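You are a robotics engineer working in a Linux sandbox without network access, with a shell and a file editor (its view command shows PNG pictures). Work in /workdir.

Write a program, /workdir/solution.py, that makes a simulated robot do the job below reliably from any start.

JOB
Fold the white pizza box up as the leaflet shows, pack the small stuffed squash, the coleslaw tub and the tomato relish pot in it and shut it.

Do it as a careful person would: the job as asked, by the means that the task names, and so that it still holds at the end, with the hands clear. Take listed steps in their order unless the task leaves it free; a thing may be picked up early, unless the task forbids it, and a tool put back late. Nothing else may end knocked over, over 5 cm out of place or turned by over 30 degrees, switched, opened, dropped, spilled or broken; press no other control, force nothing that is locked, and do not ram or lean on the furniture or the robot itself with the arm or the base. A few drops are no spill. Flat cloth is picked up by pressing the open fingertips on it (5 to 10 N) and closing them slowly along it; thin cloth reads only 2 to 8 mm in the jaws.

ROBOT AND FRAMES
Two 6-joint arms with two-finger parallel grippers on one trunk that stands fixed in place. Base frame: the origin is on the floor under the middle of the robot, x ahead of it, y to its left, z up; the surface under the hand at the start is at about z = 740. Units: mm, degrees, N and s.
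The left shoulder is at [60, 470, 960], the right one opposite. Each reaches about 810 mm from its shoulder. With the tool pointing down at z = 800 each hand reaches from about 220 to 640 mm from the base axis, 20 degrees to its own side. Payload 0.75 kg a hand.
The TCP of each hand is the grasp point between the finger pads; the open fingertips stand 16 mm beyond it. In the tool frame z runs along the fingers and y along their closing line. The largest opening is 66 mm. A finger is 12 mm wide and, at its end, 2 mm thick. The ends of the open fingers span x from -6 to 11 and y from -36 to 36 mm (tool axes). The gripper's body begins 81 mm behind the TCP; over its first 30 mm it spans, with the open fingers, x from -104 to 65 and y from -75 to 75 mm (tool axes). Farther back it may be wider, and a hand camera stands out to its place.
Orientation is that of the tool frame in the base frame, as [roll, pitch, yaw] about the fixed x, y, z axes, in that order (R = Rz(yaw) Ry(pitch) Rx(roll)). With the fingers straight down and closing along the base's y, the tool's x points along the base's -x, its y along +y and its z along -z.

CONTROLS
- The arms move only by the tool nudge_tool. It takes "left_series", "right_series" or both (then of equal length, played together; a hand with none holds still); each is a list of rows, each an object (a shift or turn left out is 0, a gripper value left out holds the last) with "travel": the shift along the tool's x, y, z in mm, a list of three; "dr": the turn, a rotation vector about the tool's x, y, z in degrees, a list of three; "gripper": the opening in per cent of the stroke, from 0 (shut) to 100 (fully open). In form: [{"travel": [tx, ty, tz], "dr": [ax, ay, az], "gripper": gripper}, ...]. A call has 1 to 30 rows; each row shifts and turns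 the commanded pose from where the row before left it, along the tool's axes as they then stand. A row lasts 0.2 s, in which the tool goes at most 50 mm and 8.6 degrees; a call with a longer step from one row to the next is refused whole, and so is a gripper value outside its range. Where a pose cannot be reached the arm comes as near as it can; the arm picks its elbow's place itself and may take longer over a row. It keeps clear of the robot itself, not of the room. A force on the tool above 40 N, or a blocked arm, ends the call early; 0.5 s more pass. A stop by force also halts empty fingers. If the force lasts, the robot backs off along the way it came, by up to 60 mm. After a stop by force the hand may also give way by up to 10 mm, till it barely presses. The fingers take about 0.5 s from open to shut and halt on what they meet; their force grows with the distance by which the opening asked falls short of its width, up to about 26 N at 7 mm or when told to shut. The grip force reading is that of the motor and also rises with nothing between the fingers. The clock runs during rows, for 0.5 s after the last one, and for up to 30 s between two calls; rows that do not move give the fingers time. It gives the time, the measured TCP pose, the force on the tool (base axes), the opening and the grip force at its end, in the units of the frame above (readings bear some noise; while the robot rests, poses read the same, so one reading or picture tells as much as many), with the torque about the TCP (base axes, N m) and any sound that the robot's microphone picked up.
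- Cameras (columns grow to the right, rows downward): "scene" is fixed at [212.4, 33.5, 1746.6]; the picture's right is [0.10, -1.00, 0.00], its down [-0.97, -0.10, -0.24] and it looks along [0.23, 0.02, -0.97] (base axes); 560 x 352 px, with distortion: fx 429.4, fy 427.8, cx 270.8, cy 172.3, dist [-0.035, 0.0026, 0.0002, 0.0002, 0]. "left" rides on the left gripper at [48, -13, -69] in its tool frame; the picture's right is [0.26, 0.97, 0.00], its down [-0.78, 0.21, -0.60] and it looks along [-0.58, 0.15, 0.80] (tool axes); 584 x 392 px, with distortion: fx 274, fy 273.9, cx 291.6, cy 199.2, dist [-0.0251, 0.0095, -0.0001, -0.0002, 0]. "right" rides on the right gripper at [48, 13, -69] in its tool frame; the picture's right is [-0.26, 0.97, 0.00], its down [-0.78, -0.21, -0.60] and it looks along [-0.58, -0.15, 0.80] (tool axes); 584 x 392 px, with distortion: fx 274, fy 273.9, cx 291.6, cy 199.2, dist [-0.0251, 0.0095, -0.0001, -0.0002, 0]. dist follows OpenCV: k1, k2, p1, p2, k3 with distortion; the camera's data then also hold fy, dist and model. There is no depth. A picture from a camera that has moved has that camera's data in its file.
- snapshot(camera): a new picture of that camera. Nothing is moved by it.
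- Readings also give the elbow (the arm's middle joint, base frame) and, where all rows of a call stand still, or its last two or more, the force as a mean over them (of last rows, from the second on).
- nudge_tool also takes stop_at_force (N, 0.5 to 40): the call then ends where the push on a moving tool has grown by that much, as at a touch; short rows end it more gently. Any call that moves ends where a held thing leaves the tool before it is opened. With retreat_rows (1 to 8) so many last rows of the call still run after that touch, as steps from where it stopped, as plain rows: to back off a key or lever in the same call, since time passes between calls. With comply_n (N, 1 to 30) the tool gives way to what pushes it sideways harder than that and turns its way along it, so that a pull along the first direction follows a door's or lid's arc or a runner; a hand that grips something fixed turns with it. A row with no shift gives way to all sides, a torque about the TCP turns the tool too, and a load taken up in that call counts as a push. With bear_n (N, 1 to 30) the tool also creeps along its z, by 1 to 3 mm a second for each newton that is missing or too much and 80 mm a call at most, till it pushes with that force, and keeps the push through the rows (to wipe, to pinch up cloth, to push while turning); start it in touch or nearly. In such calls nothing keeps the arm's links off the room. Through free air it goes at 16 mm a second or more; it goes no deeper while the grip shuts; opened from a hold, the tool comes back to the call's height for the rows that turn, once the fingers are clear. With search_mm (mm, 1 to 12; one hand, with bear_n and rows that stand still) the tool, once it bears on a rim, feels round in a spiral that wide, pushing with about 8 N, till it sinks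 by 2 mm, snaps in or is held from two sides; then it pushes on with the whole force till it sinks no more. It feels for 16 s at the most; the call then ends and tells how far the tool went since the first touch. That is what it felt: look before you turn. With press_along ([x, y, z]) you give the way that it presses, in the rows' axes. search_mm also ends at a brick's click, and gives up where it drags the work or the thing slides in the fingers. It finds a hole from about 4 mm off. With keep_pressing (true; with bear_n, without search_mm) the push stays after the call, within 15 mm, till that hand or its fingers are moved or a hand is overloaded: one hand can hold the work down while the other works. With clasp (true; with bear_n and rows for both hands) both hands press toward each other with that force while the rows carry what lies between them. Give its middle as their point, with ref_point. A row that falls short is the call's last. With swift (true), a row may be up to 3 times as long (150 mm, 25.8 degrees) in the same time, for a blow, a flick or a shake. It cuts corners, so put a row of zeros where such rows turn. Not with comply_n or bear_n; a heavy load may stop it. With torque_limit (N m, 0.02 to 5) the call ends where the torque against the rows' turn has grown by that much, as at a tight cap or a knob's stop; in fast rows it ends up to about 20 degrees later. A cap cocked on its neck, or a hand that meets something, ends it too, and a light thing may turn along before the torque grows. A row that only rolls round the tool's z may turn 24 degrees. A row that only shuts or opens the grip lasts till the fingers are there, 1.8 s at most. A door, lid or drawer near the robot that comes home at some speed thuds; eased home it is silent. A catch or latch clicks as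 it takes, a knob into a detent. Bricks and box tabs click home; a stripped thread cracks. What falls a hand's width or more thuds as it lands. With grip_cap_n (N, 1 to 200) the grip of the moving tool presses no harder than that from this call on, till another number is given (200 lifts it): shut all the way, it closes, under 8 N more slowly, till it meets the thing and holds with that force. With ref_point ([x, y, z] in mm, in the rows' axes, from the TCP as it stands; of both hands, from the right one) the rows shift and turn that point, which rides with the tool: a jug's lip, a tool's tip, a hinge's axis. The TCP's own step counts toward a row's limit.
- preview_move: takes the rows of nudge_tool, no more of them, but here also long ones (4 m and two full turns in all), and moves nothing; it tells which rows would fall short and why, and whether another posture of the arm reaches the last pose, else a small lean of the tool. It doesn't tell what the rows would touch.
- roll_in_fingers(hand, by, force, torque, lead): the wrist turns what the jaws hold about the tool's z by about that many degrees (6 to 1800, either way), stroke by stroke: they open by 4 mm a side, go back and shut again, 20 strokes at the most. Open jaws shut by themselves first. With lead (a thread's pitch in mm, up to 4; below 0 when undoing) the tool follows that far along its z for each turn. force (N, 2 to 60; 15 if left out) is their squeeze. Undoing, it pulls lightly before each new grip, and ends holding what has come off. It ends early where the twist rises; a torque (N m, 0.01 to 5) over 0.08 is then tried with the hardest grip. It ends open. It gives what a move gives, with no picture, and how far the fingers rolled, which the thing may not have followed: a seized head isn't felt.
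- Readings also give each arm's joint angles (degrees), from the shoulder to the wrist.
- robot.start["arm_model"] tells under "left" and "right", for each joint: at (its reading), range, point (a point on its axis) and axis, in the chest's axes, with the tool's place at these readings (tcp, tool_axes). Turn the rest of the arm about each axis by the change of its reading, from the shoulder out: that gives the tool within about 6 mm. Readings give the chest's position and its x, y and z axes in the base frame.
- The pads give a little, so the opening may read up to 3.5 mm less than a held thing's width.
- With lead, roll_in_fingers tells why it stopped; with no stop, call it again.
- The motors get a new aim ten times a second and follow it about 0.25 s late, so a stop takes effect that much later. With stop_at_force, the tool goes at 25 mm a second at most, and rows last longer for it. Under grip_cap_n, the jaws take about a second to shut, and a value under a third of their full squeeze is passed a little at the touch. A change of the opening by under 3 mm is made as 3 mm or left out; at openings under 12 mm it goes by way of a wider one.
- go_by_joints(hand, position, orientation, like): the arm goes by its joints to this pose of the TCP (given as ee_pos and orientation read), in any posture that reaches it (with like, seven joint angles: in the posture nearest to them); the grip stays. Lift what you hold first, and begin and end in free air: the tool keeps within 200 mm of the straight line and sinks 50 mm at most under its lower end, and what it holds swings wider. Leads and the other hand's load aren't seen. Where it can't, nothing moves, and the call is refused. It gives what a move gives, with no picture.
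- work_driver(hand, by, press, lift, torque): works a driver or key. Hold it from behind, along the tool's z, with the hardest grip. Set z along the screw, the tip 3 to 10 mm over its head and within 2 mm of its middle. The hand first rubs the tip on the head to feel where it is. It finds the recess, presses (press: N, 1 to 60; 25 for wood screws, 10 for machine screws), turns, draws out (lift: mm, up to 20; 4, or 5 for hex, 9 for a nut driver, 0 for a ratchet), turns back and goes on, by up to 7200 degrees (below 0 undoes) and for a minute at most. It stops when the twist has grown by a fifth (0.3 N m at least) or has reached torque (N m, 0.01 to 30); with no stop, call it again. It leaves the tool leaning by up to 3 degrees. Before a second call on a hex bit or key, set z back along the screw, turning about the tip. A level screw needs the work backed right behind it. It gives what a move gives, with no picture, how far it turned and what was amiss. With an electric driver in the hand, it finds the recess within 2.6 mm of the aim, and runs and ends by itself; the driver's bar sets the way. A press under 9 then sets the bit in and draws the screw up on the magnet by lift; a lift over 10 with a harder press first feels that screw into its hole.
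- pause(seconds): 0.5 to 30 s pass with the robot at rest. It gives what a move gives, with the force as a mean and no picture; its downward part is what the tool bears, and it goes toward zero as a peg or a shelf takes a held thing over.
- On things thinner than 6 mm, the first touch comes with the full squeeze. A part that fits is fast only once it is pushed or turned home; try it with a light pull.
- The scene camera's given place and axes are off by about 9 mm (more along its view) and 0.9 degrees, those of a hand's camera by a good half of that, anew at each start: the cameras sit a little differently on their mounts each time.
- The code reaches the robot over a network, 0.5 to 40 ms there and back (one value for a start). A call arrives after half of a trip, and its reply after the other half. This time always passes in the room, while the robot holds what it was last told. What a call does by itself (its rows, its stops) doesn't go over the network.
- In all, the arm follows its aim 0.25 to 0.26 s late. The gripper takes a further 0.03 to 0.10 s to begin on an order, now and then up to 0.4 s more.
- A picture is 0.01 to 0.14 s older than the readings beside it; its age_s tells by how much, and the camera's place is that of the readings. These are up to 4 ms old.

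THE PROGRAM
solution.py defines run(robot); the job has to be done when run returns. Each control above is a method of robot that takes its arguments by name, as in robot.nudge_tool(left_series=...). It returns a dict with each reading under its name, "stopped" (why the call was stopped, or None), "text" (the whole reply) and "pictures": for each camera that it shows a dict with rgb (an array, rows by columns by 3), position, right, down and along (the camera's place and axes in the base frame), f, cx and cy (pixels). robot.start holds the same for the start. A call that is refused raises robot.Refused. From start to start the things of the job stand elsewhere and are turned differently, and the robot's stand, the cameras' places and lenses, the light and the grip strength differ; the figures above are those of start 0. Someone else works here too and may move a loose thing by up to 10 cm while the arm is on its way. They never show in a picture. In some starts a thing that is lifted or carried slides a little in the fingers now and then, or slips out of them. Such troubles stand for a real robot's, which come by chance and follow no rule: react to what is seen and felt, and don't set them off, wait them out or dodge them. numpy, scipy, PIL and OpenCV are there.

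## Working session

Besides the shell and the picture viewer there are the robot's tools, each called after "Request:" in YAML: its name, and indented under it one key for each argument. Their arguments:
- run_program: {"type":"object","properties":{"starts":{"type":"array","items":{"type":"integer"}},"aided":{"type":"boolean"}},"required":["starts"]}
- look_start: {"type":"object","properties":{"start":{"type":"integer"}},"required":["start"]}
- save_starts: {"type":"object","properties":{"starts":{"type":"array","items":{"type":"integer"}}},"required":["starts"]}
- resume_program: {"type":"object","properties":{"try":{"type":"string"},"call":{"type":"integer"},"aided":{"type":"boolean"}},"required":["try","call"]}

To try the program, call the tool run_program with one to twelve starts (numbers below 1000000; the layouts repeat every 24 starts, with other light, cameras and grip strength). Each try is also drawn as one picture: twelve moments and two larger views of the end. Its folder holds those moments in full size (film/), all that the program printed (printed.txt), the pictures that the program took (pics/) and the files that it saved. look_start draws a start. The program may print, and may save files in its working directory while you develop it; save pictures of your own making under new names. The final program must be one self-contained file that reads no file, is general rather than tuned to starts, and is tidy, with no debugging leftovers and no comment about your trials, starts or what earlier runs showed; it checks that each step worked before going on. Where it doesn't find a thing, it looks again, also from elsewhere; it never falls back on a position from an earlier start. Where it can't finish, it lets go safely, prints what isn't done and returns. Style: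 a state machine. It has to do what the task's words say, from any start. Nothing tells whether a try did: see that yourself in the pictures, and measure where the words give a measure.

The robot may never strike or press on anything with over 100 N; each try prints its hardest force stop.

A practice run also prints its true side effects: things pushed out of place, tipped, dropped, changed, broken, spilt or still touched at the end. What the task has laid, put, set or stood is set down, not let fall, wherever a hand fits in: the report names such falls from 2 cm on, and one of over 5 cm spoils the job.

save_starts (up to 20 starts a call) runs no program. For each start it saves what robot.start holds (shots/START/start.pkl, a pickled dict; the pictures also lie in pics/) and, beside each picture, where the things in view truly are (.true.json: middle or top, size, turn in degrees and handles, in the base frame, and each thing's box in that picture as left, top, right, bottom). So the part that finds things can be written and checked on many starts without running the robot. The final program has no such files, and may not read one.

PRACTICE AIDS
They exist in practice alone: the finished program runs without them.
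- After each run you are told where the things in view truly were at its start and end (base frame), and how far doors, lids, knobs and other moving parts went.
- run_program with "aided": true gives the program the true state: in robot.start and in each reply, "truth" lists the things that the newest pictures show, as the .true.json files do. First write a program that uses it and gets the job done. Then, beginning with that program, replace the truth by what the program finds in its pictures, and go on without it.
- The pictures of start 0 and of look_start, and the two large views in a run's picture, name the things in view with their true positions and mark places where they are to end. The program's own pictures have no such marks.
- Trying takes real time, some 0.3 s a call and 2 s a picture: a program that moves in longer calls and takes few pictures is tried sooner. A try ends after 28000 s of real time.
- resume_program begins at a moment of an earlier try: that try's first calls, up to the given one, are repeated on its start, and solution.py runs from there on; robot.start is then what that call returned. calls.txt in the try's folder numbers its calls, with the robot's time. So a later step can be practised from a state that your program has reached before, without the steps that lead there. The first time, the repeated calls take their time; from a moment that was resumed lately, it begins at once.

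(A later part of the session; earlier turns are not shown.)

```bash
cd /workdir; cat src/a_geom* src/b_arm*
```

```text
"""Fold the pizza box, pack the food into it and shut it.

The box is followed with a hinged model that is fitted to the edges in the pictures.
The right hand folds, the left hand packs, and both tuck the lid's wings in.
Lengths are in mm, angles in degrees and forces in N.
"""
import collections
import copy
import itertools
from typing import NamedTuple

import cv2
import numpy as np
from scipy.optimize import least_squares
from scipy.sparse import csgraph, csr_matrix
from scipy.spatial import ConvexHull, cKDTree
from scipy.spatial.transform import Rotation

X, Y, Z = np.eye(3)
NOWHERE = np.zeros(3)
TABLE = 740.0


class Setback(Exception):
    """A step could not be carried out; it may be tried again."""


# ---------------------------------------------------------------- geometry

def sind(a):
    return np.sin(np.radians(a))


def cosd(a):
    return np.cos(np.radians(a))


def atand(y, x):
    return np.degrees(np.arctan2(y, x))


def vec(*values):
    return np.array(values, float)


def norm(v):
    return np.linalg.norm(v, axis=-1)


def unit(v):
    return np.asarray(v, float) / norm(v)[..., None]


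def wrap(a):
    return (a + 180) % 360 - 180


def turn(rotvec):
    return Rotation.from_rotvec(np.array(rotvec, float), degrees=True).as_matrix()


def rotvec(matrix):
    return Rotation.from_matrix(matrix).as_rotvec(degrees=True)


def about(axis, angle):
    """Rotation about the x, y or z axis (0, 1, 2) by an angle or an array of angles."""
    c, s = cosd(angle), sind(angle)
    i, j = (axis + 1) % 3, (axis + 2) % 3
    matrix = np.zeros(np.shape(c) + (3, 3))
    matrix[..., axis, axis] = 1
    matrix[..., i, i] = matrix[..., j, j] = c
    matrix[..., j, i], matrix[..., i, j] = s, -s
    return matrix


def squared_up(matrix):
    u, _, v = np.linalg.svd(matrix)
    return u @ v


def frame(along, closing):
    """Tool orientation with the fingers along one direction, closing along the other."""
    z = unit(along)
    y = unit(np.asarray(closing, float) - z * (z @ closing))
    return np.column_stack([np.cross(y, z), y, z])


def lean(heading, tilt):
    """Tool orientation with the camera facing a heading and the fingers tilted toward it."""
    ahead = vec(cosd(heading), sind(heading), 0)
    return frame(ahead * sind(tilt) - Z * cosd(tilt), np.cross(Z, ahead))


# ---------------------------------------------------------------- arms

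OPEN = 66.0
UPPER_ARM, FOREARM, HAND_LENGTH, ELBOW_OFFSET = 305.94, 300.0, 200.0, 11.31
SHOULDER = {1: vec(60, -470, 960), -1: vec(60, 470, 960)}
JOINT_LOW = vec(-174, -103, 25, -174, 8, -174)
JOINT_HIGH = vec(174, 69, 176, 174, 125, 174)
BACKLASH = vec(.14, .66, .4, .1, .2, .15)
COMPLIANCE = vec(.8, .17, .3, .6, .25, 1.5)  # degrees per N m
PLATFORM_FRONT, PLATFORM_TOP = 172.0, 842.0
HULL = np.array([(x, y * s, z) for x, y, z in [(3, 36, 15), (0, 49, -30), (0, 58, -55), (0, 76, -81), (40, 53, -81),
                                                (57, 10, -81), (-40, 53, -81), (-104, 35, -105), (-104, 35, -160),
                                                (70, 50, -160)] for s in (-1, 1)], float)


def off_platform(points):
    """How far points are from the platform that the robot stands on."""
    return np.maximum(points[..., 0] - PLATFORM_FRONT, 3 * (points[..., 2] - PLATFORM_TOP))


def fingertip(finger, width):
    """End of a finger (+1 or -1 along the tool's y, 0 midway) in the tool frame."""
    return vec(3.1, finger * width / 2, 14.6)


def nominal_mount(side):
    """Place and axes (right, down, along) of a hand's camera in the tool frame."""
    axes = np.array([[-.259 * side, .966, 0], [-.776, -.208 * side, -.596], [-.576, -.154 * side, .803]])
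    return vec(48, 13 * side, -69), squared_up(axes.T)


class Way(NamedTuple):
    """A waypoint: where a fingertip is to be, and how the hand stands and pushes there."""
    point: np.ndarray
    axes: np.ndarray
    width: float = OPEN
    finger: int = 0
    push: np.ndarray = NOWHERE
    grip: float = None  # the opening to ask for, where it is less than the width held

    def tcp(self):
        return self.point - self.axes @ fingertip(self.finger, self.width)

    def shifted(self, by):
        return self._replace(point=self.point + by)

    def placed(self, box):
        """This waypoint of the box's frame in the room."""
        return self._replace(point=box.at(*self.point), axes=box.axes @ self.axes, push=box.axes @ self.push)


def forward(side, joints):
    q = np.moveaxis(joints, -1, 0)
    waist = about(2, side * q[0])
    elbow = SHOULDER[side] + UPPER_ARM * (waist @ about(1, q[1] + ELBOW_OFFSET))[..., 2]
    forearm = waist @ about(1, q[1] + q[2])
    axes = forearm @ about(2, side * q[3]) @ about(1, q[4]) @ about(2, side * q[5])
    return elbow + FOREARM * forearm[..., 2] + HAND_LENGTH * axes[..., 2], axes


def inverse(side, tcp, axes):
    """Joint angles for a pose or an array of poses; out of reach, the elbow comes out straight."""
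    wrist = tcp - HAND_LENGTH * axes[..., 2] - SHOULDER[side]
    waist = atand(wrist[..., 1], wrist[..., 0])
    c = np.clip((norm(wrist) ** 2 - UPPER_ARM ** 2 - FOREARM ** 2) / (2 * UPPER_ARM * FOREARM), -1, 1)
    bend = np.degrees(np.arccos(c))
    upper = atand(norm(wrist[..., :2]), wrist[..., 2]) - atand(FOREARM * sind(bend), UPPER_ARM + FOREARM * c)
    m = np.swapaxes(about(2, waist) @ about(1, upper + bend), -1, -2) @ axes
    return np.stack([side * waist, upper - ELBOW_OFFSET, bend + ELBOW_OFFSET,
                     side * atand(m[..., 1, 2], m[..., 0, 2]),
                     np.degrees(np.arccos(np.clip(m[..., 2, 2], -1, 1))),
                     side * atand(m[..., 2, 1], -m[..., 2, 0])], -1)


def sag(side, q, push):
    """How far the joints must be driven on for the fingertips to push with this force."""
    tcp = forward(side, q)[0]
    levers = np.array([forward(side, q + step)[0] - tcp for step in np.eye(6) * .01])
    return COMPLIANCE * (levers @ push) / 1000 / np.radians(.01)


class Aim(NamedTuple):
    """What a hand has been told."""
    joints: np.ndarray
    sent: tuple
    width: float
    grip: float
    play: np.ndarray = np.zeros(6)
    sag: np.ndarray = np.zeros(6)
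    push: np.ndarray = NOWHERE


class Hand:
    """One arm: its readings, its calibration and the rows that take it along waypoints."""

    def __init__(self, name, reading):
        self.name = name
        self.side = 1 if name == "right" else -1
        self.camera = nominal_mount(self.side)
        self.offsets, self.shift = np.zeros(6), NOWHERE
        self.calibrated = False
        self.amends, self.twist = NOWHERE, np.eye(3)  # what the last picture or touch adds to the calibration
        self.caution = 0  # reach that is given up after moves have fallen short
        self.read(reading)
        self.restart()

    def read(self, reading):
        self.reading = (vec(*reading[self.name + "_ee_pos"]),
                        Rotation.from_euler("xyz", reading[self.name + "_orientation"], degrees=True).as_matrix())
        self.opening = reading[self.name + "_opening"]
        self.force = vec(*reading[self.name + "_contact_force"])
        self.joints = inverse(self.side, *self.reading)

    def restart(self):
        """After a stop the robot takes the measured pose as its command."""
        self.aim = Aim(self.joints, self.reading, self.opening, self.opening)
        self.bias, self.bias_known = np.zeros(6), np.zeros(6, bool)

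    def pose(self, joints=None):
        tcp, axes = forward(self.side, (self.joints if joints is None else joints) + self.offsets)
        return tcp + self.shift + self.amends, self.twist @ axes

    def solve(self, tcp, axes):
        return inverse(self.side, tcp - self.shift - self.amends, self.twist.T @ axes) - self.offsets

    def spare(self, tcps, axes):
        """About how many mm the joints have to spare along a row of poses, or along each of many rows."""
        q = self.solve(tcps, axes)
        read_tcps, read_axes = forward(self.side, q)
        spare = np.minimum(np.minimum(q - JOINT_LOW, JOINT_HIGH - q) * [3, 6, 1.7, 2, 2, 2],
                           off_platform(read_tcps[..., None, :] + HULL @ np.swapaxes(read_axes, -1, -2)).min(-1)[..., None] - 2)
        wrist = q[..., 4] * np.exp(1j * np.radians(q[..., 3]))  # it must not pass through straight between two poses
        bend = np.abs(wrist[..., :-1, None] + np.diff(wrist)[..., None] * [.25, .5, .75]).min((-2, -1), initial=90)
        flips = np.abs(np.diff(q, axis=-2)).max((-2, -1), initial=0) > 150
        return np.minimum(spare.min((-2, -1)), 4 * (bend - JOINT_LOW[4])) - self.caution - 500 * flips

    def within_reach(self, way):
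        """The waypoint, drawn toward the shoulder as far as the arm's length demands."""
        inward = unit((SHOULDER[self.side] - way.point) * [1, 1, 0])
        nearer = (way.shifted(inward * by) for by in range(0, 150, 6))
        return next((near for near in nearer if self.solve(near.tcp(), near.axes)[2] > JOINT_LOW[2] + 2), way)

    def raised(self, by):
        """The hand has turned out to be so much higher than was thought."""
        self.amends = self.amends + Z * by

    def tip(self, finger=0):
        tcp, axes = self.pose()
        return tcp + axes @ fingertip(finger, self.opening)

    def here(self):
        """The present aim as a waypoint."""
        tcp, axes = self.pose(self.aim.joints)
        return Way(tcp + axes @ fingertip(0, self.aim.width), axes, self.aim.width,
                   grip=self.aim.grip if self.aim.grip < self.aim.width - 3 else None)

    def calibrate(self, sightings, box, known):
        """Fit the joints' offsets to pairs of joint readings and fits of a box that lay still. Returns that box.

        Unless its place is known, it is taken to lie where the readings put it on average.
        """
        relative = [(fit.box.local(fit.view.pivot), fit.box.axes.T @ fit.view.axes @ self.camera[1].T, 1 / max(fit.blur, 1.5))
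                    for _, fit in sightings]
        read = np.mean([forward(self.side, joints)[0] for joints, _ in sightings], 0)

        def misfit(x):
            there, poses = box.moved(x[9:11], x[11]), [forward(self.side, joints + x[:6]) for joints, _ in sightings]
            errors = [weight * np.append(there.at(*tcp) - pose[0] - x[6:9], 3 * rotvec(there.axes @ axes @ pose[1].T))
                      for (tcp, axes, weight), pose in zip(relative, poses)]
            away = np.mean([tcp for tcp, _ in poses], 0) + x[6:9] - read
            return np.concatenate([*errors, x[:6] / [1.5, 3, 3, 3, 3, 4], x[6:9] / 20, x[9:] * [1, 1, 4] if known else away[:2]])

        result = least_squares(misfit, np.zeros(12), loss="soft_l1", f_scale=1.5)
        if np.sqrt(np.mean(result.fun[:6 * len(sightings)] ** 2)) > 2.5:
            raise Setback(f"the {self.name} camera's pictures disagree")
        self.offsets, self.shift, self.calibrated = result.x[:6], result.x[6:9], True
        self.amends, self.twist = NOWHERE, np.eye(3)
        return box.moved(result.x[9:11], result.x[11])

    def learn_bias(self, gain=.6):
        """At rest in free air, what the joints lag by beyond their play is added to later commands."""
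        if norm(self.force) < 9:
            lag, taken_up = inverse(self.side, *self.aim.sent) - self.joints - self.bias, np.abs(self.aim.play) > .95 * BACKLASH
            play = np.where(taken_up, self.aim.play, np.clip(lag, -BACKLASH, BACKLASH))
            self.bias = self.bias + np.where(self.bias_known, gain, 1) * (lag - play)
            self.bias_known = self.bias_known | taken_up

    def close_in(self):
        """Have the next row drive the joints through their play to the aim."""
        self.learn_bias(1)
        short = self.aim.joints - self.joints
        self.aim = self.aim._replace(play=np.where(np.abs(short) > BACKLASH / 6 + .03, np.sign(short) * BACKLASH, self.aim.play))

    def settle(self, push):
        """Take the pose that the hand has got to as its aim, and what it was told beyond that as this push."""
        self.aim = self.aim._replace(joints=self.joints, width=self.opening, push=push, sag=sag(self.side, self.joints, push))
        self.bias = inverse(self.side, *self.aim.sent) - self.joints - self.aim.play - self.aim.sag

    def rows(self, ways, step, swing):
        """Rows for the waypoints, each with the aim that holds after it."""
        aim, due, rows = self.aim, self.aim.grip, []
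        for way in ways:
            start, (tcp, axes) = aim, self.pose(aim.joints)
            spin, point = rotvec(axes.T @ way.axes), tcp + axes @ fingertip(way.finger, aim.width)
            loaded = np.any(way.push) or np.any(aim.push)
            count = max(norm(way.tcp() - tcp) / step, norm(spin) / swing, norm(way.push - aim.push) / 7,
                        abs(way.width - aim.width) / (11 if loaded else OPEN), 1)
            count = int(np.ceil(count - 1e-6))
            for u in np.arange(1, count + 1) / count:
                target = Way(point + u * (way.point - point), axes @ turn(spin * u),
                             start.width + u * (way.width - start.width), way.finger,
                             (1 - u) * start.push + u * way.push)
                row, aim = self._row(aim, target)
                aim = self._with_grip(row, aim, due if way.grip is None else way.grip, 3)
                due = target.width if way.grip is None else way.grip
                rows.append((row, aim))
        row = {"travel": [0, 0, 0]}
        aim = self._with_grip(row, aim, due, 2)
        return rows + [(row, aim)] * ("gripper" in row)

    def _row(self, aim, way):
        """One row, with the joints' play and sag under the push added to the command."""
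        q = self.solve(way.tcp(), way.axes)
        beyond = np.maximum(JOINT_LOW - q, q - JOINT_HIGH)
        if np.any((beyond > 0) & (beyond > np.maximum(JOINT_LOW - aim.joints, aim.joints - JOINT_HIGH) + .2)):
            raise Setback(f"the {self.name} arm does not reach there")
        give = sag(self.side, q, way.push) if np.any(way.push) else np.zeros(6)
        play = np.clip(aim.play + 1.5 * (q - aim.joints), -BACKLASH, BACKLASH)
        play = np.clip(play + 1.5 * (give - aim.sag), -BACKLASH, BACKLASH)
        tcp, axes = forward(self.side, q + give + play + self.bias)
        sent_tcp, sent_axes = aim.sent
        travel, spin = sent_axes.T @ (tcp - sent_tcp), rotvec(sent_axes.T @ axes)
        excess = max(1, norm(spin) / 8.5, norm(travel) / 49)
        travel, spin = travel / excess, spin / excess
        sent = sent_tcp + sent_axes @ travel, sent_axes @ turn(spin)
        return {"travel": travel.tolist(), "dr": spin.tolist()}, Aim(q, sent, way.width, aim.grip, play, give, way.push)

    @staticmethod
    def _with_grip(row, aim, opening, least):
        opening = OPEN if opening > OPEN - 3.5 else max(opening, 0)
        if abs(opening - aim.grip) < least:
            return aim
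        row["gripper"] = float(100 * opening / OPEN)
        return aim._replace(grip=opening)


class Body:
    """Both hands and the robot's calls."""

    def __init__(self, robot):
        self.robot = robot
        self.left, self.right = Hand("left", robot.start), Hand("right", robot.start)
        self.hands = {-1: self.left, 1: self.right}
        self.heard, self.overloaded = "", False

    def _take(self, reply):
        for hand in self.hands.values():
            hand.read(reply)
        self.overloaded = "force" in (reply["stopped"] or "")
        self.heard += "".join(line for line in reply["text"].splitlines() if line.startswith("heard"))

    def wait(self, seconds):
        self._take(self.robot.pause(seconds=seconds))

    def picture(self, camera):
        return self.robot.snapshot(camera=camera)["pictures"][camera]

    def go(self, paths, step=35, swing=8, free=False, **options):
        """Take each hand along its waypoints; tells whether the move ran to its end."""
        series = {hand: hand.rows(ways, step, swing) for hand, ways in paths.items()}
        length = max(map(len, series.values()))
        for rows in series.values():
            rows += [({"travel": [0, 0, 0]}, rows[-1][1])] * (length - len(rows))
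        for first in range(0, length, 30):
            parts = {hand: rows[first:first + 30] for hand, rows in series.items()}
            reply = self.robot.nudge_tool(**{hand.name + "_series": [row for row, _ in rows]
                                             for hand, rows in parts.items()}, **options)
            self._take(reply)
            for hand, rows in parts.items():
                hand.aim = rows[-1][1]
            fell_short = "out of reach" in reply["text"]
            if reply["stopped"] or fell_short:
                for hand in parts:
                    hand.restart()
                    hand.caution += 4 * fell_short
                if fell_short:
                    raise Setback("a move fell short")
                return False
        if free:
            for hand in series:
                hand.learn_bias()
        return True

    def move(self, hand, ways, **options):
        return self.go({hand: ways}, **options)

    def bear(self, hand, ways, each=3, **options):
        """Waypoints under load, a few to a call, with the robot keeping up the downward push."""
        for first in range(0, len(ways), each):
            part = ways[first:first + each]
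            press = -part[-1].push[2]
            keep = {"bear_n": float(press - 4), "press_along": (-part[len(part) // 2].axes[2]).tolist()}
            if not self.move(hand, part, swing=6, **(keep if press >= 18 and hand.aim.push[2] < -12 else {}), **options):
                return False
        return True

    def glide(self, hand, ways, **options):
        """A move through free air, which nothing should stop."""
        if not self.move(hand, ways, free=True, **options):
            raise Setback(f"the {hand.name} hand met something")

    def home_in(self, hand, ways, within=1.5, **options):
        """Glide along the waypoints and take out what the hand then stands beside the last one."""
        self.glide(hand, ways, **options)
        for _ in range(2):
            if norm((hand.pose()[0] - ways[-1].tcp()) * [1, 1, .5]) > within and norm(hand.force) < 9:
                hand.close_in()
                self.move(hand, ways[-1:])

    def route(self, hand, way, height):
        """Waypoints up to a height above the table, over by the joints, and down to the waypoint."""
        start = hand.here()
        ends = [hand.within_reach(w.shifted(Z * max(0, TABLE + height - w.point[2]))) for w in (start, way)]
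        first, last = (np.clip(hand.solve(w.tcp(), w.axes), JOINT_LOW + 1, JOINT_HIGH - 1) for w in ends)
        ways = []
        for u in np.linspace(0, 1, int(np.abs(last - first).max() / 20) + 2):
            tcp, axes = hand.pose(first + u * (last - first))
            point = tcp + axes @ fingertip(0, 0)
            point[2] = max(point[2], min(ends[0].point[2], ends[1].point[2]) - 5)
            ways.append(hand.within_reach(start._replace(point=point, axes=axes)))
        return ways + [way]

    def travel(self, hand, way, height=80):
        if norm(hand.tip(way.finger) - way.point) > 60:
            hand.amends, hand.twist = NOWHERE, np.eye(3)
        self.glide(hand, self.route(hand, way, height) + [way], step=45)

    def park(self, hands, height):
        """Draw hands back in front of their shoulders, clear of the work and of the scene camera's view."""
        spots = {hand: Way(vec(330, -540 * hand.side, 990), lean(0, 0)) for hand in hands}
        paths = {hand: self.route(hand, way, height) for hand, way in spots.items() if norm(hand.tip() - way.point) > 40}
        if paths and not self.go(paths, step=45, free=True):
            raise Setback("a hand met something")

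    def let_go(self):
        """Open the hands that are down at the work and draw them up out of it."""
        for hand in self.hands.values():
            way = hand.here()._replace(grip=None)
            if way.point[2] < TABLE + 230:
                opened = way._replace(width=min(OPEN, hand.opening + 25))
                back = opened.shifted(-30 * way.axes[:, 2])
                try:
                    self.move(hand, [opened, opened, back, back.shifted(Z * 70), back.shifted(Z * 70)._replace(width=OPEN)], step=20)
                except (Setback, self.robot.Refused):
                    hand.restart()
```

```bash
cd /workdir; cat src/f_work.py
```

```text
# ---------------------------------------------------------------- the workplace

# Doubts for a look: of the box's place and yaw, and of the camera's height and tilt.
HELD, NUDGED, LOST = (6, 2, .5, .5), (14, 4, 2, .5), (50, 14, 2, .5)
FROM_ABOVE = (14, 4, 10, 1), (110, 24, 10, 1)
ENOUGH, AMPLE = 25, 50  # mm to spare
BOARD = 10
TABLE_MIDDLE = vec(480, 40, TABLE)
# Places for a look at the box: heading from the arm's own, distance, height, tilt and roll.
VIEWPOINTS = ((30, 130, 170, -10, 0), (-30, 100, 170, -10, 0), (90, 100, 150, 0, 0), (40, 0, 95, 0, -35), (-50, 0, 95, 0, 35),
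              (-90, 60, 150, 0, 0), (0, 160, 130, 15, 0), (30, 170, 140, 20, -20), (0, 130, 100, 25, 25),
              (-30, 170, 140, 20, 20), (-15, 130, 100, 25, -25), (0, 210, 180, 0, 0), (15, 220, 160, 5, -25))


class Step:
    """Something to do to the box. For planning it names its hands' key waypoints, by side, in the box's frame."""
    side = 1  # of the hand that begins
    keys = more_keys = {}
    spots = ()  # where fingertips bear, which has to be on the table
    DRIFTS = (0,)  # of the box toward its back

    def margin(self, work, places):
        margins = [work.room.leeway(work.hands[side], ways, places) for side, ways in (*self.keys.items(), *self.more_keys.items())]
        if self.spots:
            margins.append(work.room.footing(self.spots, places) + 12)
        return np.min(margins, 0)


class Drag(Step):
    """Press on the middle of the flat blank and draw it over the table."""
    PRESS, STEERS = 9, False

    def __init__(self, heading, tilt=0):
        self.way, self.effort = Way(vec(0, -72, CARD), lean(heading, tilt)), 190 + 10 * tilt
        self.keys, self.spots = {1: [self.way]}, [self.way.point]

    def carry(self, work, path):
        hand = work.right
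        work.approach(hand, self.way.shifted(Z * 80))
        work.glide(hand, work.placed([self.way.shifted(Z * 8)]))
        work.touch(hand, self.way._replace(push=-Z * self.PRESS))
        onward = unit(np.gradient([box.centre for box in path], axis=0) + 1e-6)
        work.move(hand, [self.way.placed(box)._replace(push=self.PRESS * (.45 * pull - Z)) for box, pull in zip(path, onward)], step=25)
        work.box = path[-1]
        work.withdraw(hand, [self.way, self.way.shifted(Z * 80)])


class Slide(Step):
    """Pinch a wall that stands and steer the box by it."""
    STEERS = True

    def __init__(self, side, point, across):
        self.side, self.way, self.effort = side, Way(point, frame(-Z, across), 24), 130 if side > 0 else 500
        self.keys = {side: [self.way, self.way.shifted(Z * 60)]}

    def carry(self, work, path):
        hand, above = work.hands[self.side], self.way.shifted(Z * 60)._replace(width=OPEN)
        pinched = self.way._replace(width=4, grip=0)
        work.approach(hand, above)
        work.home_in(hand, work.placed([self.way.shifted(Z * 34)]), within=2.5)
        work.glide(hand, work.placed([self.way]))
        work.move(hand, work.placed([pinched] * 3), grip_cap_n=200)
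        if 1 < hand.opening < 12:
            work.move(hand, [pinched.shifted(Z).placed(box) for box in path], step=25)
            work.box = path[-1]
        work.withdraw(hand, [self.way.shifted(Z)] * 2 + [self.way.shifted(Z * 34), above])


class Workplace(Body):
    """The robot together with what it knows of the box and the room."""

    def __init__(self, robot):
        super().__init__(robot)
        self.box = Box(vec(420, -150, TABLE), 0)
        self.room = self.scene_camera = None
        self.setbacks = 0  # in a row; each leads to another of the options for a step
        self.items, self.packed, self.misses = {}, {}, []  # foods on the table, where packed ones stood, false sightings

    # -- seeing

    def scene_view(self, picture):
        given = vec(*picture["position"]), squared_up(np.array([picture[k] for k in ("right", "down", "along")]).T)
        return View(picture, *(self.scene_camera or given), self.box.centre)

    @staticmethod
    def hand_view(hand, picture, joints=None):
        (tcp, axes), (eye, lens) = hand.pose(joints), hand.camera
        return View(picture, tcp + axes @ eye, axes @ lens, tcp)

    def fit(self, view, doubts):
        """The best fit to a view, searched for ever more widely until one is convincing; None without a good one."""
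        raised = CARRIED @ np.abs(self.box.angles) > 8
        expected, fits = self.box._replace(doubts=np.maximum(self.box.doubts, np.where(raised, 2, .7))), []
        for doubt in doubts:
            fits.append(locate(view, expected, doubt))
            if fits[-1].good() and fits[-1].share > .75:
                break
        return max((fit for fit in fits if fit.good()), key=lambda fit: fit.score, default=None)

    def see(self, hand, doubts=(NUDGED, LOST)):
        """Bring the box, and the hand's height and tilt, up to date from its camera; tells whether that worked."""
        view = self.hand_view(hand, self.picture(hand.name))
        fit = self.fit(view, doubts)
        if fit:
            self.box = fit.box
            hand.raised(fit.view.pivot[2] - view.pivot[2])
            hand.twist = fit.view.axes @ view.axes.T @ hand.twist
        return fit

    def align(self, hand):
        """Make a hand agree with the other one about where the box is."""
        known = self.box
        if self.see(hand):
            tcp = hand.pose()[0]
            apart = known.at(*self.box.local(tcp)) - tcp
            if norm(apart) > 15:
                raise Setback("the box was not where it had been")
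            hand.amends, hand.twist = hand.amends + apart, known.axes @ self.box.axes.T @ hand.twist
            self.box = self.box._replace(centre=known.centre, yaw=known.yaw)

    def decide(self, hand, shapes):
        """Of the shapes that the box may now have, take the one that the pictures bear out best."""
        self.box = shapes[0]
        for way in [None, *itertools.islice(self.viewpoints(hand, max(map(self.ceiling, shapes))), 3)]:
            if way:
                self.travel(hand, way, max(map(self.ceiling, shapes)))
            view, fits = self.hand_view(hand, self.picture(hand.name)), []
            for self.box in shapes:
                fits.append(self.fit(view, [NUDGED]))
            best = max(filter(None, fits), key=lambda fit: fit.score, default=None)
            if best and best.share > .72 and best.score > 25:
                self.box = best.box
                return
        self.box = shapes[0]
        self.find(hand)

    def see_from_above(self):
        """Look for the box with the fixed camera, with both hands out of the way."""
        self.park(self.hands.values(), self.ceiling())
        picture = self.picture("scene")
        return self.fit(self.scene_view(picture), FROM_ABOVE), picture

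    def moved_meanwhile(self):
        """Glance at the box from above, with the hands where they are; tells whether it is somewhere else now."""
        fit = self.fit(self.scene_view(self.picture("scene")), FROM_ABOVE)
        moved = fit and fit.share > .7 and (norm(fit.box.centre - self.box.centre) > 12 or abs(fit.box.yaw - self.box.yaw) > 6)
        if moved:
            self.box = self.box._replace(centre=fit.box.centre, yaw=fit.box.yaw)
        return moved

    def viewpoints(self, hand, top=0):
        """Waypoints from which a hand sees the box from different sides, with its wrist in different postures."""
        target = self.box.at(0, -30, 0)
        bearing, top = atand(*(target - SHOULDER[hand.side])[1::-1]), max(top, self.ceiling())
        for swing, back, height, tilt, roll in VIEWPOINTS:
            heading = bearing + swing * hand.side
            ahead = vec(cosd(heading), sind(heading), 0)
            way = Way(target - back * ahead + Z * max(height, top + 10), turn(ahead * roll * hand.side) @ lean(heading, tilt))
            clear = self.room is None or self.room.clearance(hull_of(way)).min() > 15
            if clear and hand.spare(way.tcp()[None], way.axes[None]) > 8 and way.point[0] > PLATFORM_FRONT + 50:
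                yield way

    def find(self, hand, unsure=()):
        """Look for the box from other viewpoints, then from above, until it is found and these creases are known."""
        for way in itertools.islice(self.viewpoints(hand), 3):
            self.travel(hand, way, self.ceiling())
            if self.see(hand) and all(self.box.doubts[panel] < 4 for panel in unsure):
                return
        fit = self.see_from_above()[0]
        if not fit:
            self.box = self.box._replace(doubts=np.where(self.box.angles > 5, np.maximum(self.box.doubts, 8), 2))
            raise Setback("the box is not to be seen")
        self.box = fit.box

    def spot(self, hand, item):
        """Look for a food with a hand's camera near where it stood, and note where it stands."""
        view = self.hand_view(hand, self.picture(hand.name))
        return self.note(view, self.seek(view, item.food, item.foot, 120))

    def seek(self, view, food, near=TABLE_MIDDLE, reach=400):
        """The likeliest place of a food, other than where another one stands or where it was sought in vain."""
        taken = ([self.box.at(*other.packed().foot) for other in self.packed if other != food]
                 + [item.foot for other, item in self.items.items() if other != food])
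        return Spotter(view, food).best(vec(*near[:2], TABLE + BOARD), reach, self.misses + taken, self.box)

    def note(self, view, item):
        """Take a likely sighting as known, standing in the box, on the bare table or on the board."""
        if item.score < item.food.likely:
            return None
        around = view.pixels(item.seated(TABLE).foot + Spotter.ROUND * (item.food.width / 2 + 12))
        bare = np.mean(view.sample(view.green, around[None]) > .55) > .4
        self.items[item.food] = item.seated(TABLE + (CARD if self.box.holds(item.foot) else 0 if bare else BOARD))
        return self.items[item.food]

    def lose(self, food):
        self.items.pop(food, None)

    def doubt(self, item):
        """Take a sighting to have been false, and look afresh for all the food."""
        self.items, self.misses = {}, self.misses + [item.foot]

    def check_packing(self):
        """From above, a food that shows better elsewhere than in its place is not packed after all."""
        self.park(self.hands.values(), self.ceiling())
        view = self.scene_view(self.picture("scene"))
        for food in list(self.packed):
            item, in_place = self.seek(view, food), self.seek(view, food, self.box.at(*food.packed().foot), 24)
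            if not self.box.holds(item.foot) and item.score > in_place.score + .15 and self.note(view, item):
                del self.packed[food]

    def find_food(self, foods):
        """Look for these foods from above, then with the hands' cameras across the table."""
        self.park(self.hands.values(), self.ceiling())
        view = self.scene_view(self.picture("scene"))
        for food in foods:
            self.note(view, self.seek(view, food))
        for side, heading, far in ((-1, -50, 370), (-1, -25, 370), (-1, -40, 270), (-1, -65, 450), (1, 55, 400), (1, 25, 370)):
            if all(food in self.items for food in foods):
                return
            hand, ahead = self.hands[side], vec(cosd(heading), sind(heading), 0)
            self.park([self.hands[-side]], self.ceiling())
            self.travel(hand, Way(SHOULDER[side] + far * ahead + Z * 30, lean(heading, -10)), 250)
            view = self.hand_view(hand, self.picture(hand.name))
            for food in foods:
                if food not in self.items:
                    self.note(view, self.seek(view, food, SHOULDER[side] + (far + 110) * ahead, 260))
        if any(food not in self.items for food in foods):
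            self.misses = []
            raise Setback("some of the food is not to be seen")

    # -- calibration

    def survey(self):
        """Find the blank, calibrate the right arm and the fixed camera on it, and map the table."""
        self.scene_camera = None
        before = self.see_from_above()[0]
        if not before:
            self.box = self.box.moved(self.box.axes @ vec(0, 40, 0))
            self.find(self.right)
            raise Setback("the box is not to be seen from above")
        self.box = before.box
        views = self.calibrate(self.right) + [self.look_behind()]
        known, self.box = self.box, before.box
        after, picture = self.see_from_above()
        if not after or norm(after.box.centre - before.box.centre) > 6:
            raise Setback("the box was moved")
        view, self.box = after.view.carried(after.box, known), known
        self.scene_camera = view.eye, view.axes
        self.room = Room(known, views + [view, self.scene_view(self.robot.start["pictures"]["scene"])])

    def look_behind(self):
        """A view of the table beyond the lid, where the fixed camera's picture may end."""
        hand, target = self.right, self.box.at(30, -480, 0)
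        heading = np.clip(atand(*(target - SHOULDER[1])[1::-1]), -50, 0)
        self.travel(hand, Way(target + vec(-130 * cosd(heading), -130 * sind(heading), 250), lean(heading, -10)), 200)
        return self.hand_view(hand, self.picture(hand.name))

    def calibrate(self, hand):
        """Find a camera's mount and its arm's joint offsets from pictures of the box. Returns their views."""
        shots = []
        for way in itertools.islice(self.viewpoints(hand), 6):
            self.travel(hand, way, max(self.ceiling(), 95))
            shots.append((hand.joints, self.picture(hand.name)))
        agreed, camera = max((camera_mount(hand.side, picture) for _, picture in shots),
                             key=lambda result: result[0], default=(0, None))
        if agreed < .7:
            raise Setback(f"the {hand.name} fingers are not to be made out")
        hand.camera, sightings = camera, []
        for joints, picture in shots:
            view = self.hand_view(hand, picture, joints)
            expected = self.box._replace(doubts=np.minimum(self.box.doubts, 1.5))
            fit = max((locate(view.nudged(0, tilt), expected, (16, 3, 6, 3))
                       for tilt in itertools.product((-4, 0, 4), repeat=2)), key=lambda fit: fit.score)
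            fit = refine(fit.view, fit.box._replace(angles=expected.angles, doubts=expected.doubts / 2), fit.box,
                         (30, 10, 30, 10), (4, 3, 2))
            if fit.good():
                sightings.append((joints, fit))
        if len(sightings) < 3:
            raise Setback(f"the {hand.name} camera does not show the box well enough")
        self.box = hand.calibrate(sightings, self.box, known=self.room is not None)
        return [fit.view.carried(fit.box, self.box) for _, fit in sightings]

    # -- working at the box

    def placed(self, ways):
        return [way.placed(self.box) for way in ways]

    def enlist(self, side):
        """Have a hand calibrated, and the other one out of its way."""
        self.park([self.hands[-side]], self.ceiling())
        if not self.hands[side].calibrated:
            self.calibrate(self.hands[side])

    def ceiling(self, box=None):
        """A height at which the fingertips pass over the box and the food."""
        return max(75, outline_of(box or self.box)[:, 2].max() + 22)

    def approach(self, hand, way):
        """Take a hand to a waypoint over the box and look there."""
        aimed = way.placed(self.box)
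        self.travel(hand, aimed, self.ceiling())
        if not self.see(hand):
            self.find(hand)
            self.travel(hand, aimed, self.ceiling())
        if norm(way.placed(self.box).point - aimed.point) > 22:
            raise Setback("the box was not where it had been")

    def withdraw(self, hand, ways, bent=()):
        """Leave the box along the waypoints and look at what has become of it, and of these creases."""
        ways = self.placed(ways)
        if not self.move(hand, ways + ways[-1:], free=True):
            self.glide(hand, ways[-1:] * 2)
        if not self.see(hand) or any(self.box.doubts[panel] > 4 for panel in bent):
            self.find(hand, bent)

    def expect(self, panel, angle, beside=()):
        """Allow for a crease having been bent to rest at about this angle, or less, and for its neighbours yielding."""
        before = self.box.angles[panel]
        self.box = self.box.bent(panel, (before + 3 * angle) / 4, 4 + .4 * abs(angle - before))
        for other in beside:
            self.box = self.box.bent(other, self.box.angles[other], 5)

    def touch(self, hand, way):
        """Press a fingertip on the card at a waypoint, which tells the hand's true height."""
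        way = way.placed(self.box)
        self.move(hand, [way._replace(push=NOWHERE), way])
        hand.raised(way.point[2] - hand.tip(way.finger)[2])

    # -- planning

    def margins(self, options, places):
        return np.array([step.margin(self, places) for step in options])

    def scope(self, options, places):
        """The options' margins, with room for the box itself to drift."""
        berths = [self.room.berth(self.box, places, drift) + (2 if drift else 14) for drift in options[0].DRIFTS]
        return np.minimum(self.margins(options, places), np.min(berths, 0))

    def choose(self, tasks, later=()):
        """A step that has room for one of the tasks, each a list of options. The box is moved if there is none."""
        for _ in range(4):
            margins = [self.scope(options, Places.of(self.box))[:, 0] for options in tasks]
            best = max(margin.max() for margin in margins)
            if best >= ENOUGH or not self.make_room(tasks, later, best):
                break
        if best < 0:
            return None
        options, margin = next(pair for pair in zip(tasks, margins) if pair[1].max() >= min(best, ENOUGH))
        ranked = [index for index in np.argsort(-np.minimum(margin, AMPLE), kind="stable") if margin[index] >= min(best, ENOUGH)]
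        return options[ranked[self.setbacks % len(ranked)]]

    def carriers(self):
        """The ways in which the box can be moved in its present shape."""
        angles = self.box.angles
        walls = [(vec(sx * (SIDE_X + 27 * cosd(angles[side])), y, 28), X) for sx, side in SIDES.items()
                 if angles[side] > 65 for y in ((40,) if angles[BACK] > 15 else (0, -40, 40))]
        if front_locked(self.box):
            walls += [(vec(x, WALL_Y - 3, 28), Y) for x in (-10, -55)]
        slides = [Slide(side, point, across * way_round) for side in self.hands for point, across in walls for way_round in (1, -1)]
        return slides + [Drag(heading) for heading in (90, 0, -90) if angles[BACK] < 15] + [Drag(45, 33)] * (not walls)

    def make_room(self, tasks, later, margin):
        """Move the box toward where the tasks have more room than this margin; tells whether there is such a place."""
        carriers = self.carriers()
        places = Places.around(self.box, any(carrier.STEERS for carrier in carriers))
        berth = self.room.berth(self.box, places)
        passable = berth > min(0, berth[0] - 3)
        places, berth = places.some(passable), berth[passable]
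        count = len(berth)
        effort, previous = self.roads(carriers, places)
        now, afterwards = ([np.clip(self.scope(options, places).max(0), -20, AMPLE) for options in group]
                           for group in (tasks, later))
        best = np.max(now, 0)
        remote = np.maximum(norm((places.centres - (400, -170, TABLE)) * (1.5, 1, 1)) - 130, 0)
        worth = (2 * best + .3 * sum(now) + .25 * sum(afterwards) + .5 * np.minimum(berth, 30)
                 - .035 * effort[:count] - .12 * remote)
        worth[(best < max(margin, 0) + 6) | (berth < 0)] = -np.inf
        if not np.isfinite(worth.max()):
            return False
        nodes = [worth.argmax()]
        while previous[nodes[0]] > 0:
            nodes.insert(0, previous[nodes[0]])
        leg = places.some(np.array(list(itertools.takewhile(lambda node: node >= count, nodes))) % count)
        for values in (*leg, *leg):
            values[1:-1] = (values[:-2] + values[1:-1] + values[2:]) / 3
        carrier = carriers[nodes[0] // count - 1]
        self.enlist(carrier.side)
        carrier.carry(self, [self.box._replace(centre=centre, yaw=yaw) for centre, yaw in zip(*leg)])
        return True

    def roads(self, carriers, places):
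        """The least effort to get the box to each place, and the way there. Each carrier adds a layer of nodes."""
        count, (a, b, apart) = len(places.yaws), places.neighbours()
        links = []
        for layer, (carrier, margin) in enumerate(zip(carriers, self.margins(carriers, places)), 1):
            strain, held = 1 + np.clip(30 - margin, 0, 25) / 10, np.flatnonzero(margin > 8)
            road = (margin[a] > 8) & (margin[b] > 8) & (carrier.STEERS | (np.abs(places.yaws[a] - places.yaws[b]) < 1))
            links += [(held, held + layer * count, carrier.effort + 30 * strain[held]),
                      (a[road] + layer * count, b[road] + layer * count, 1 + (apart * (strain[a] + strain[b]) / 2)[road])]
        first, second, effort = map(np.concatenate, zip(*links))
        graph = csr_matrix((effort, (first, second)), shape=(count * (len(carriers) + 1),) * 2)
        return csgraph.dijkstra(graph, directed=False, indices=0, return_predecessors=True)
```

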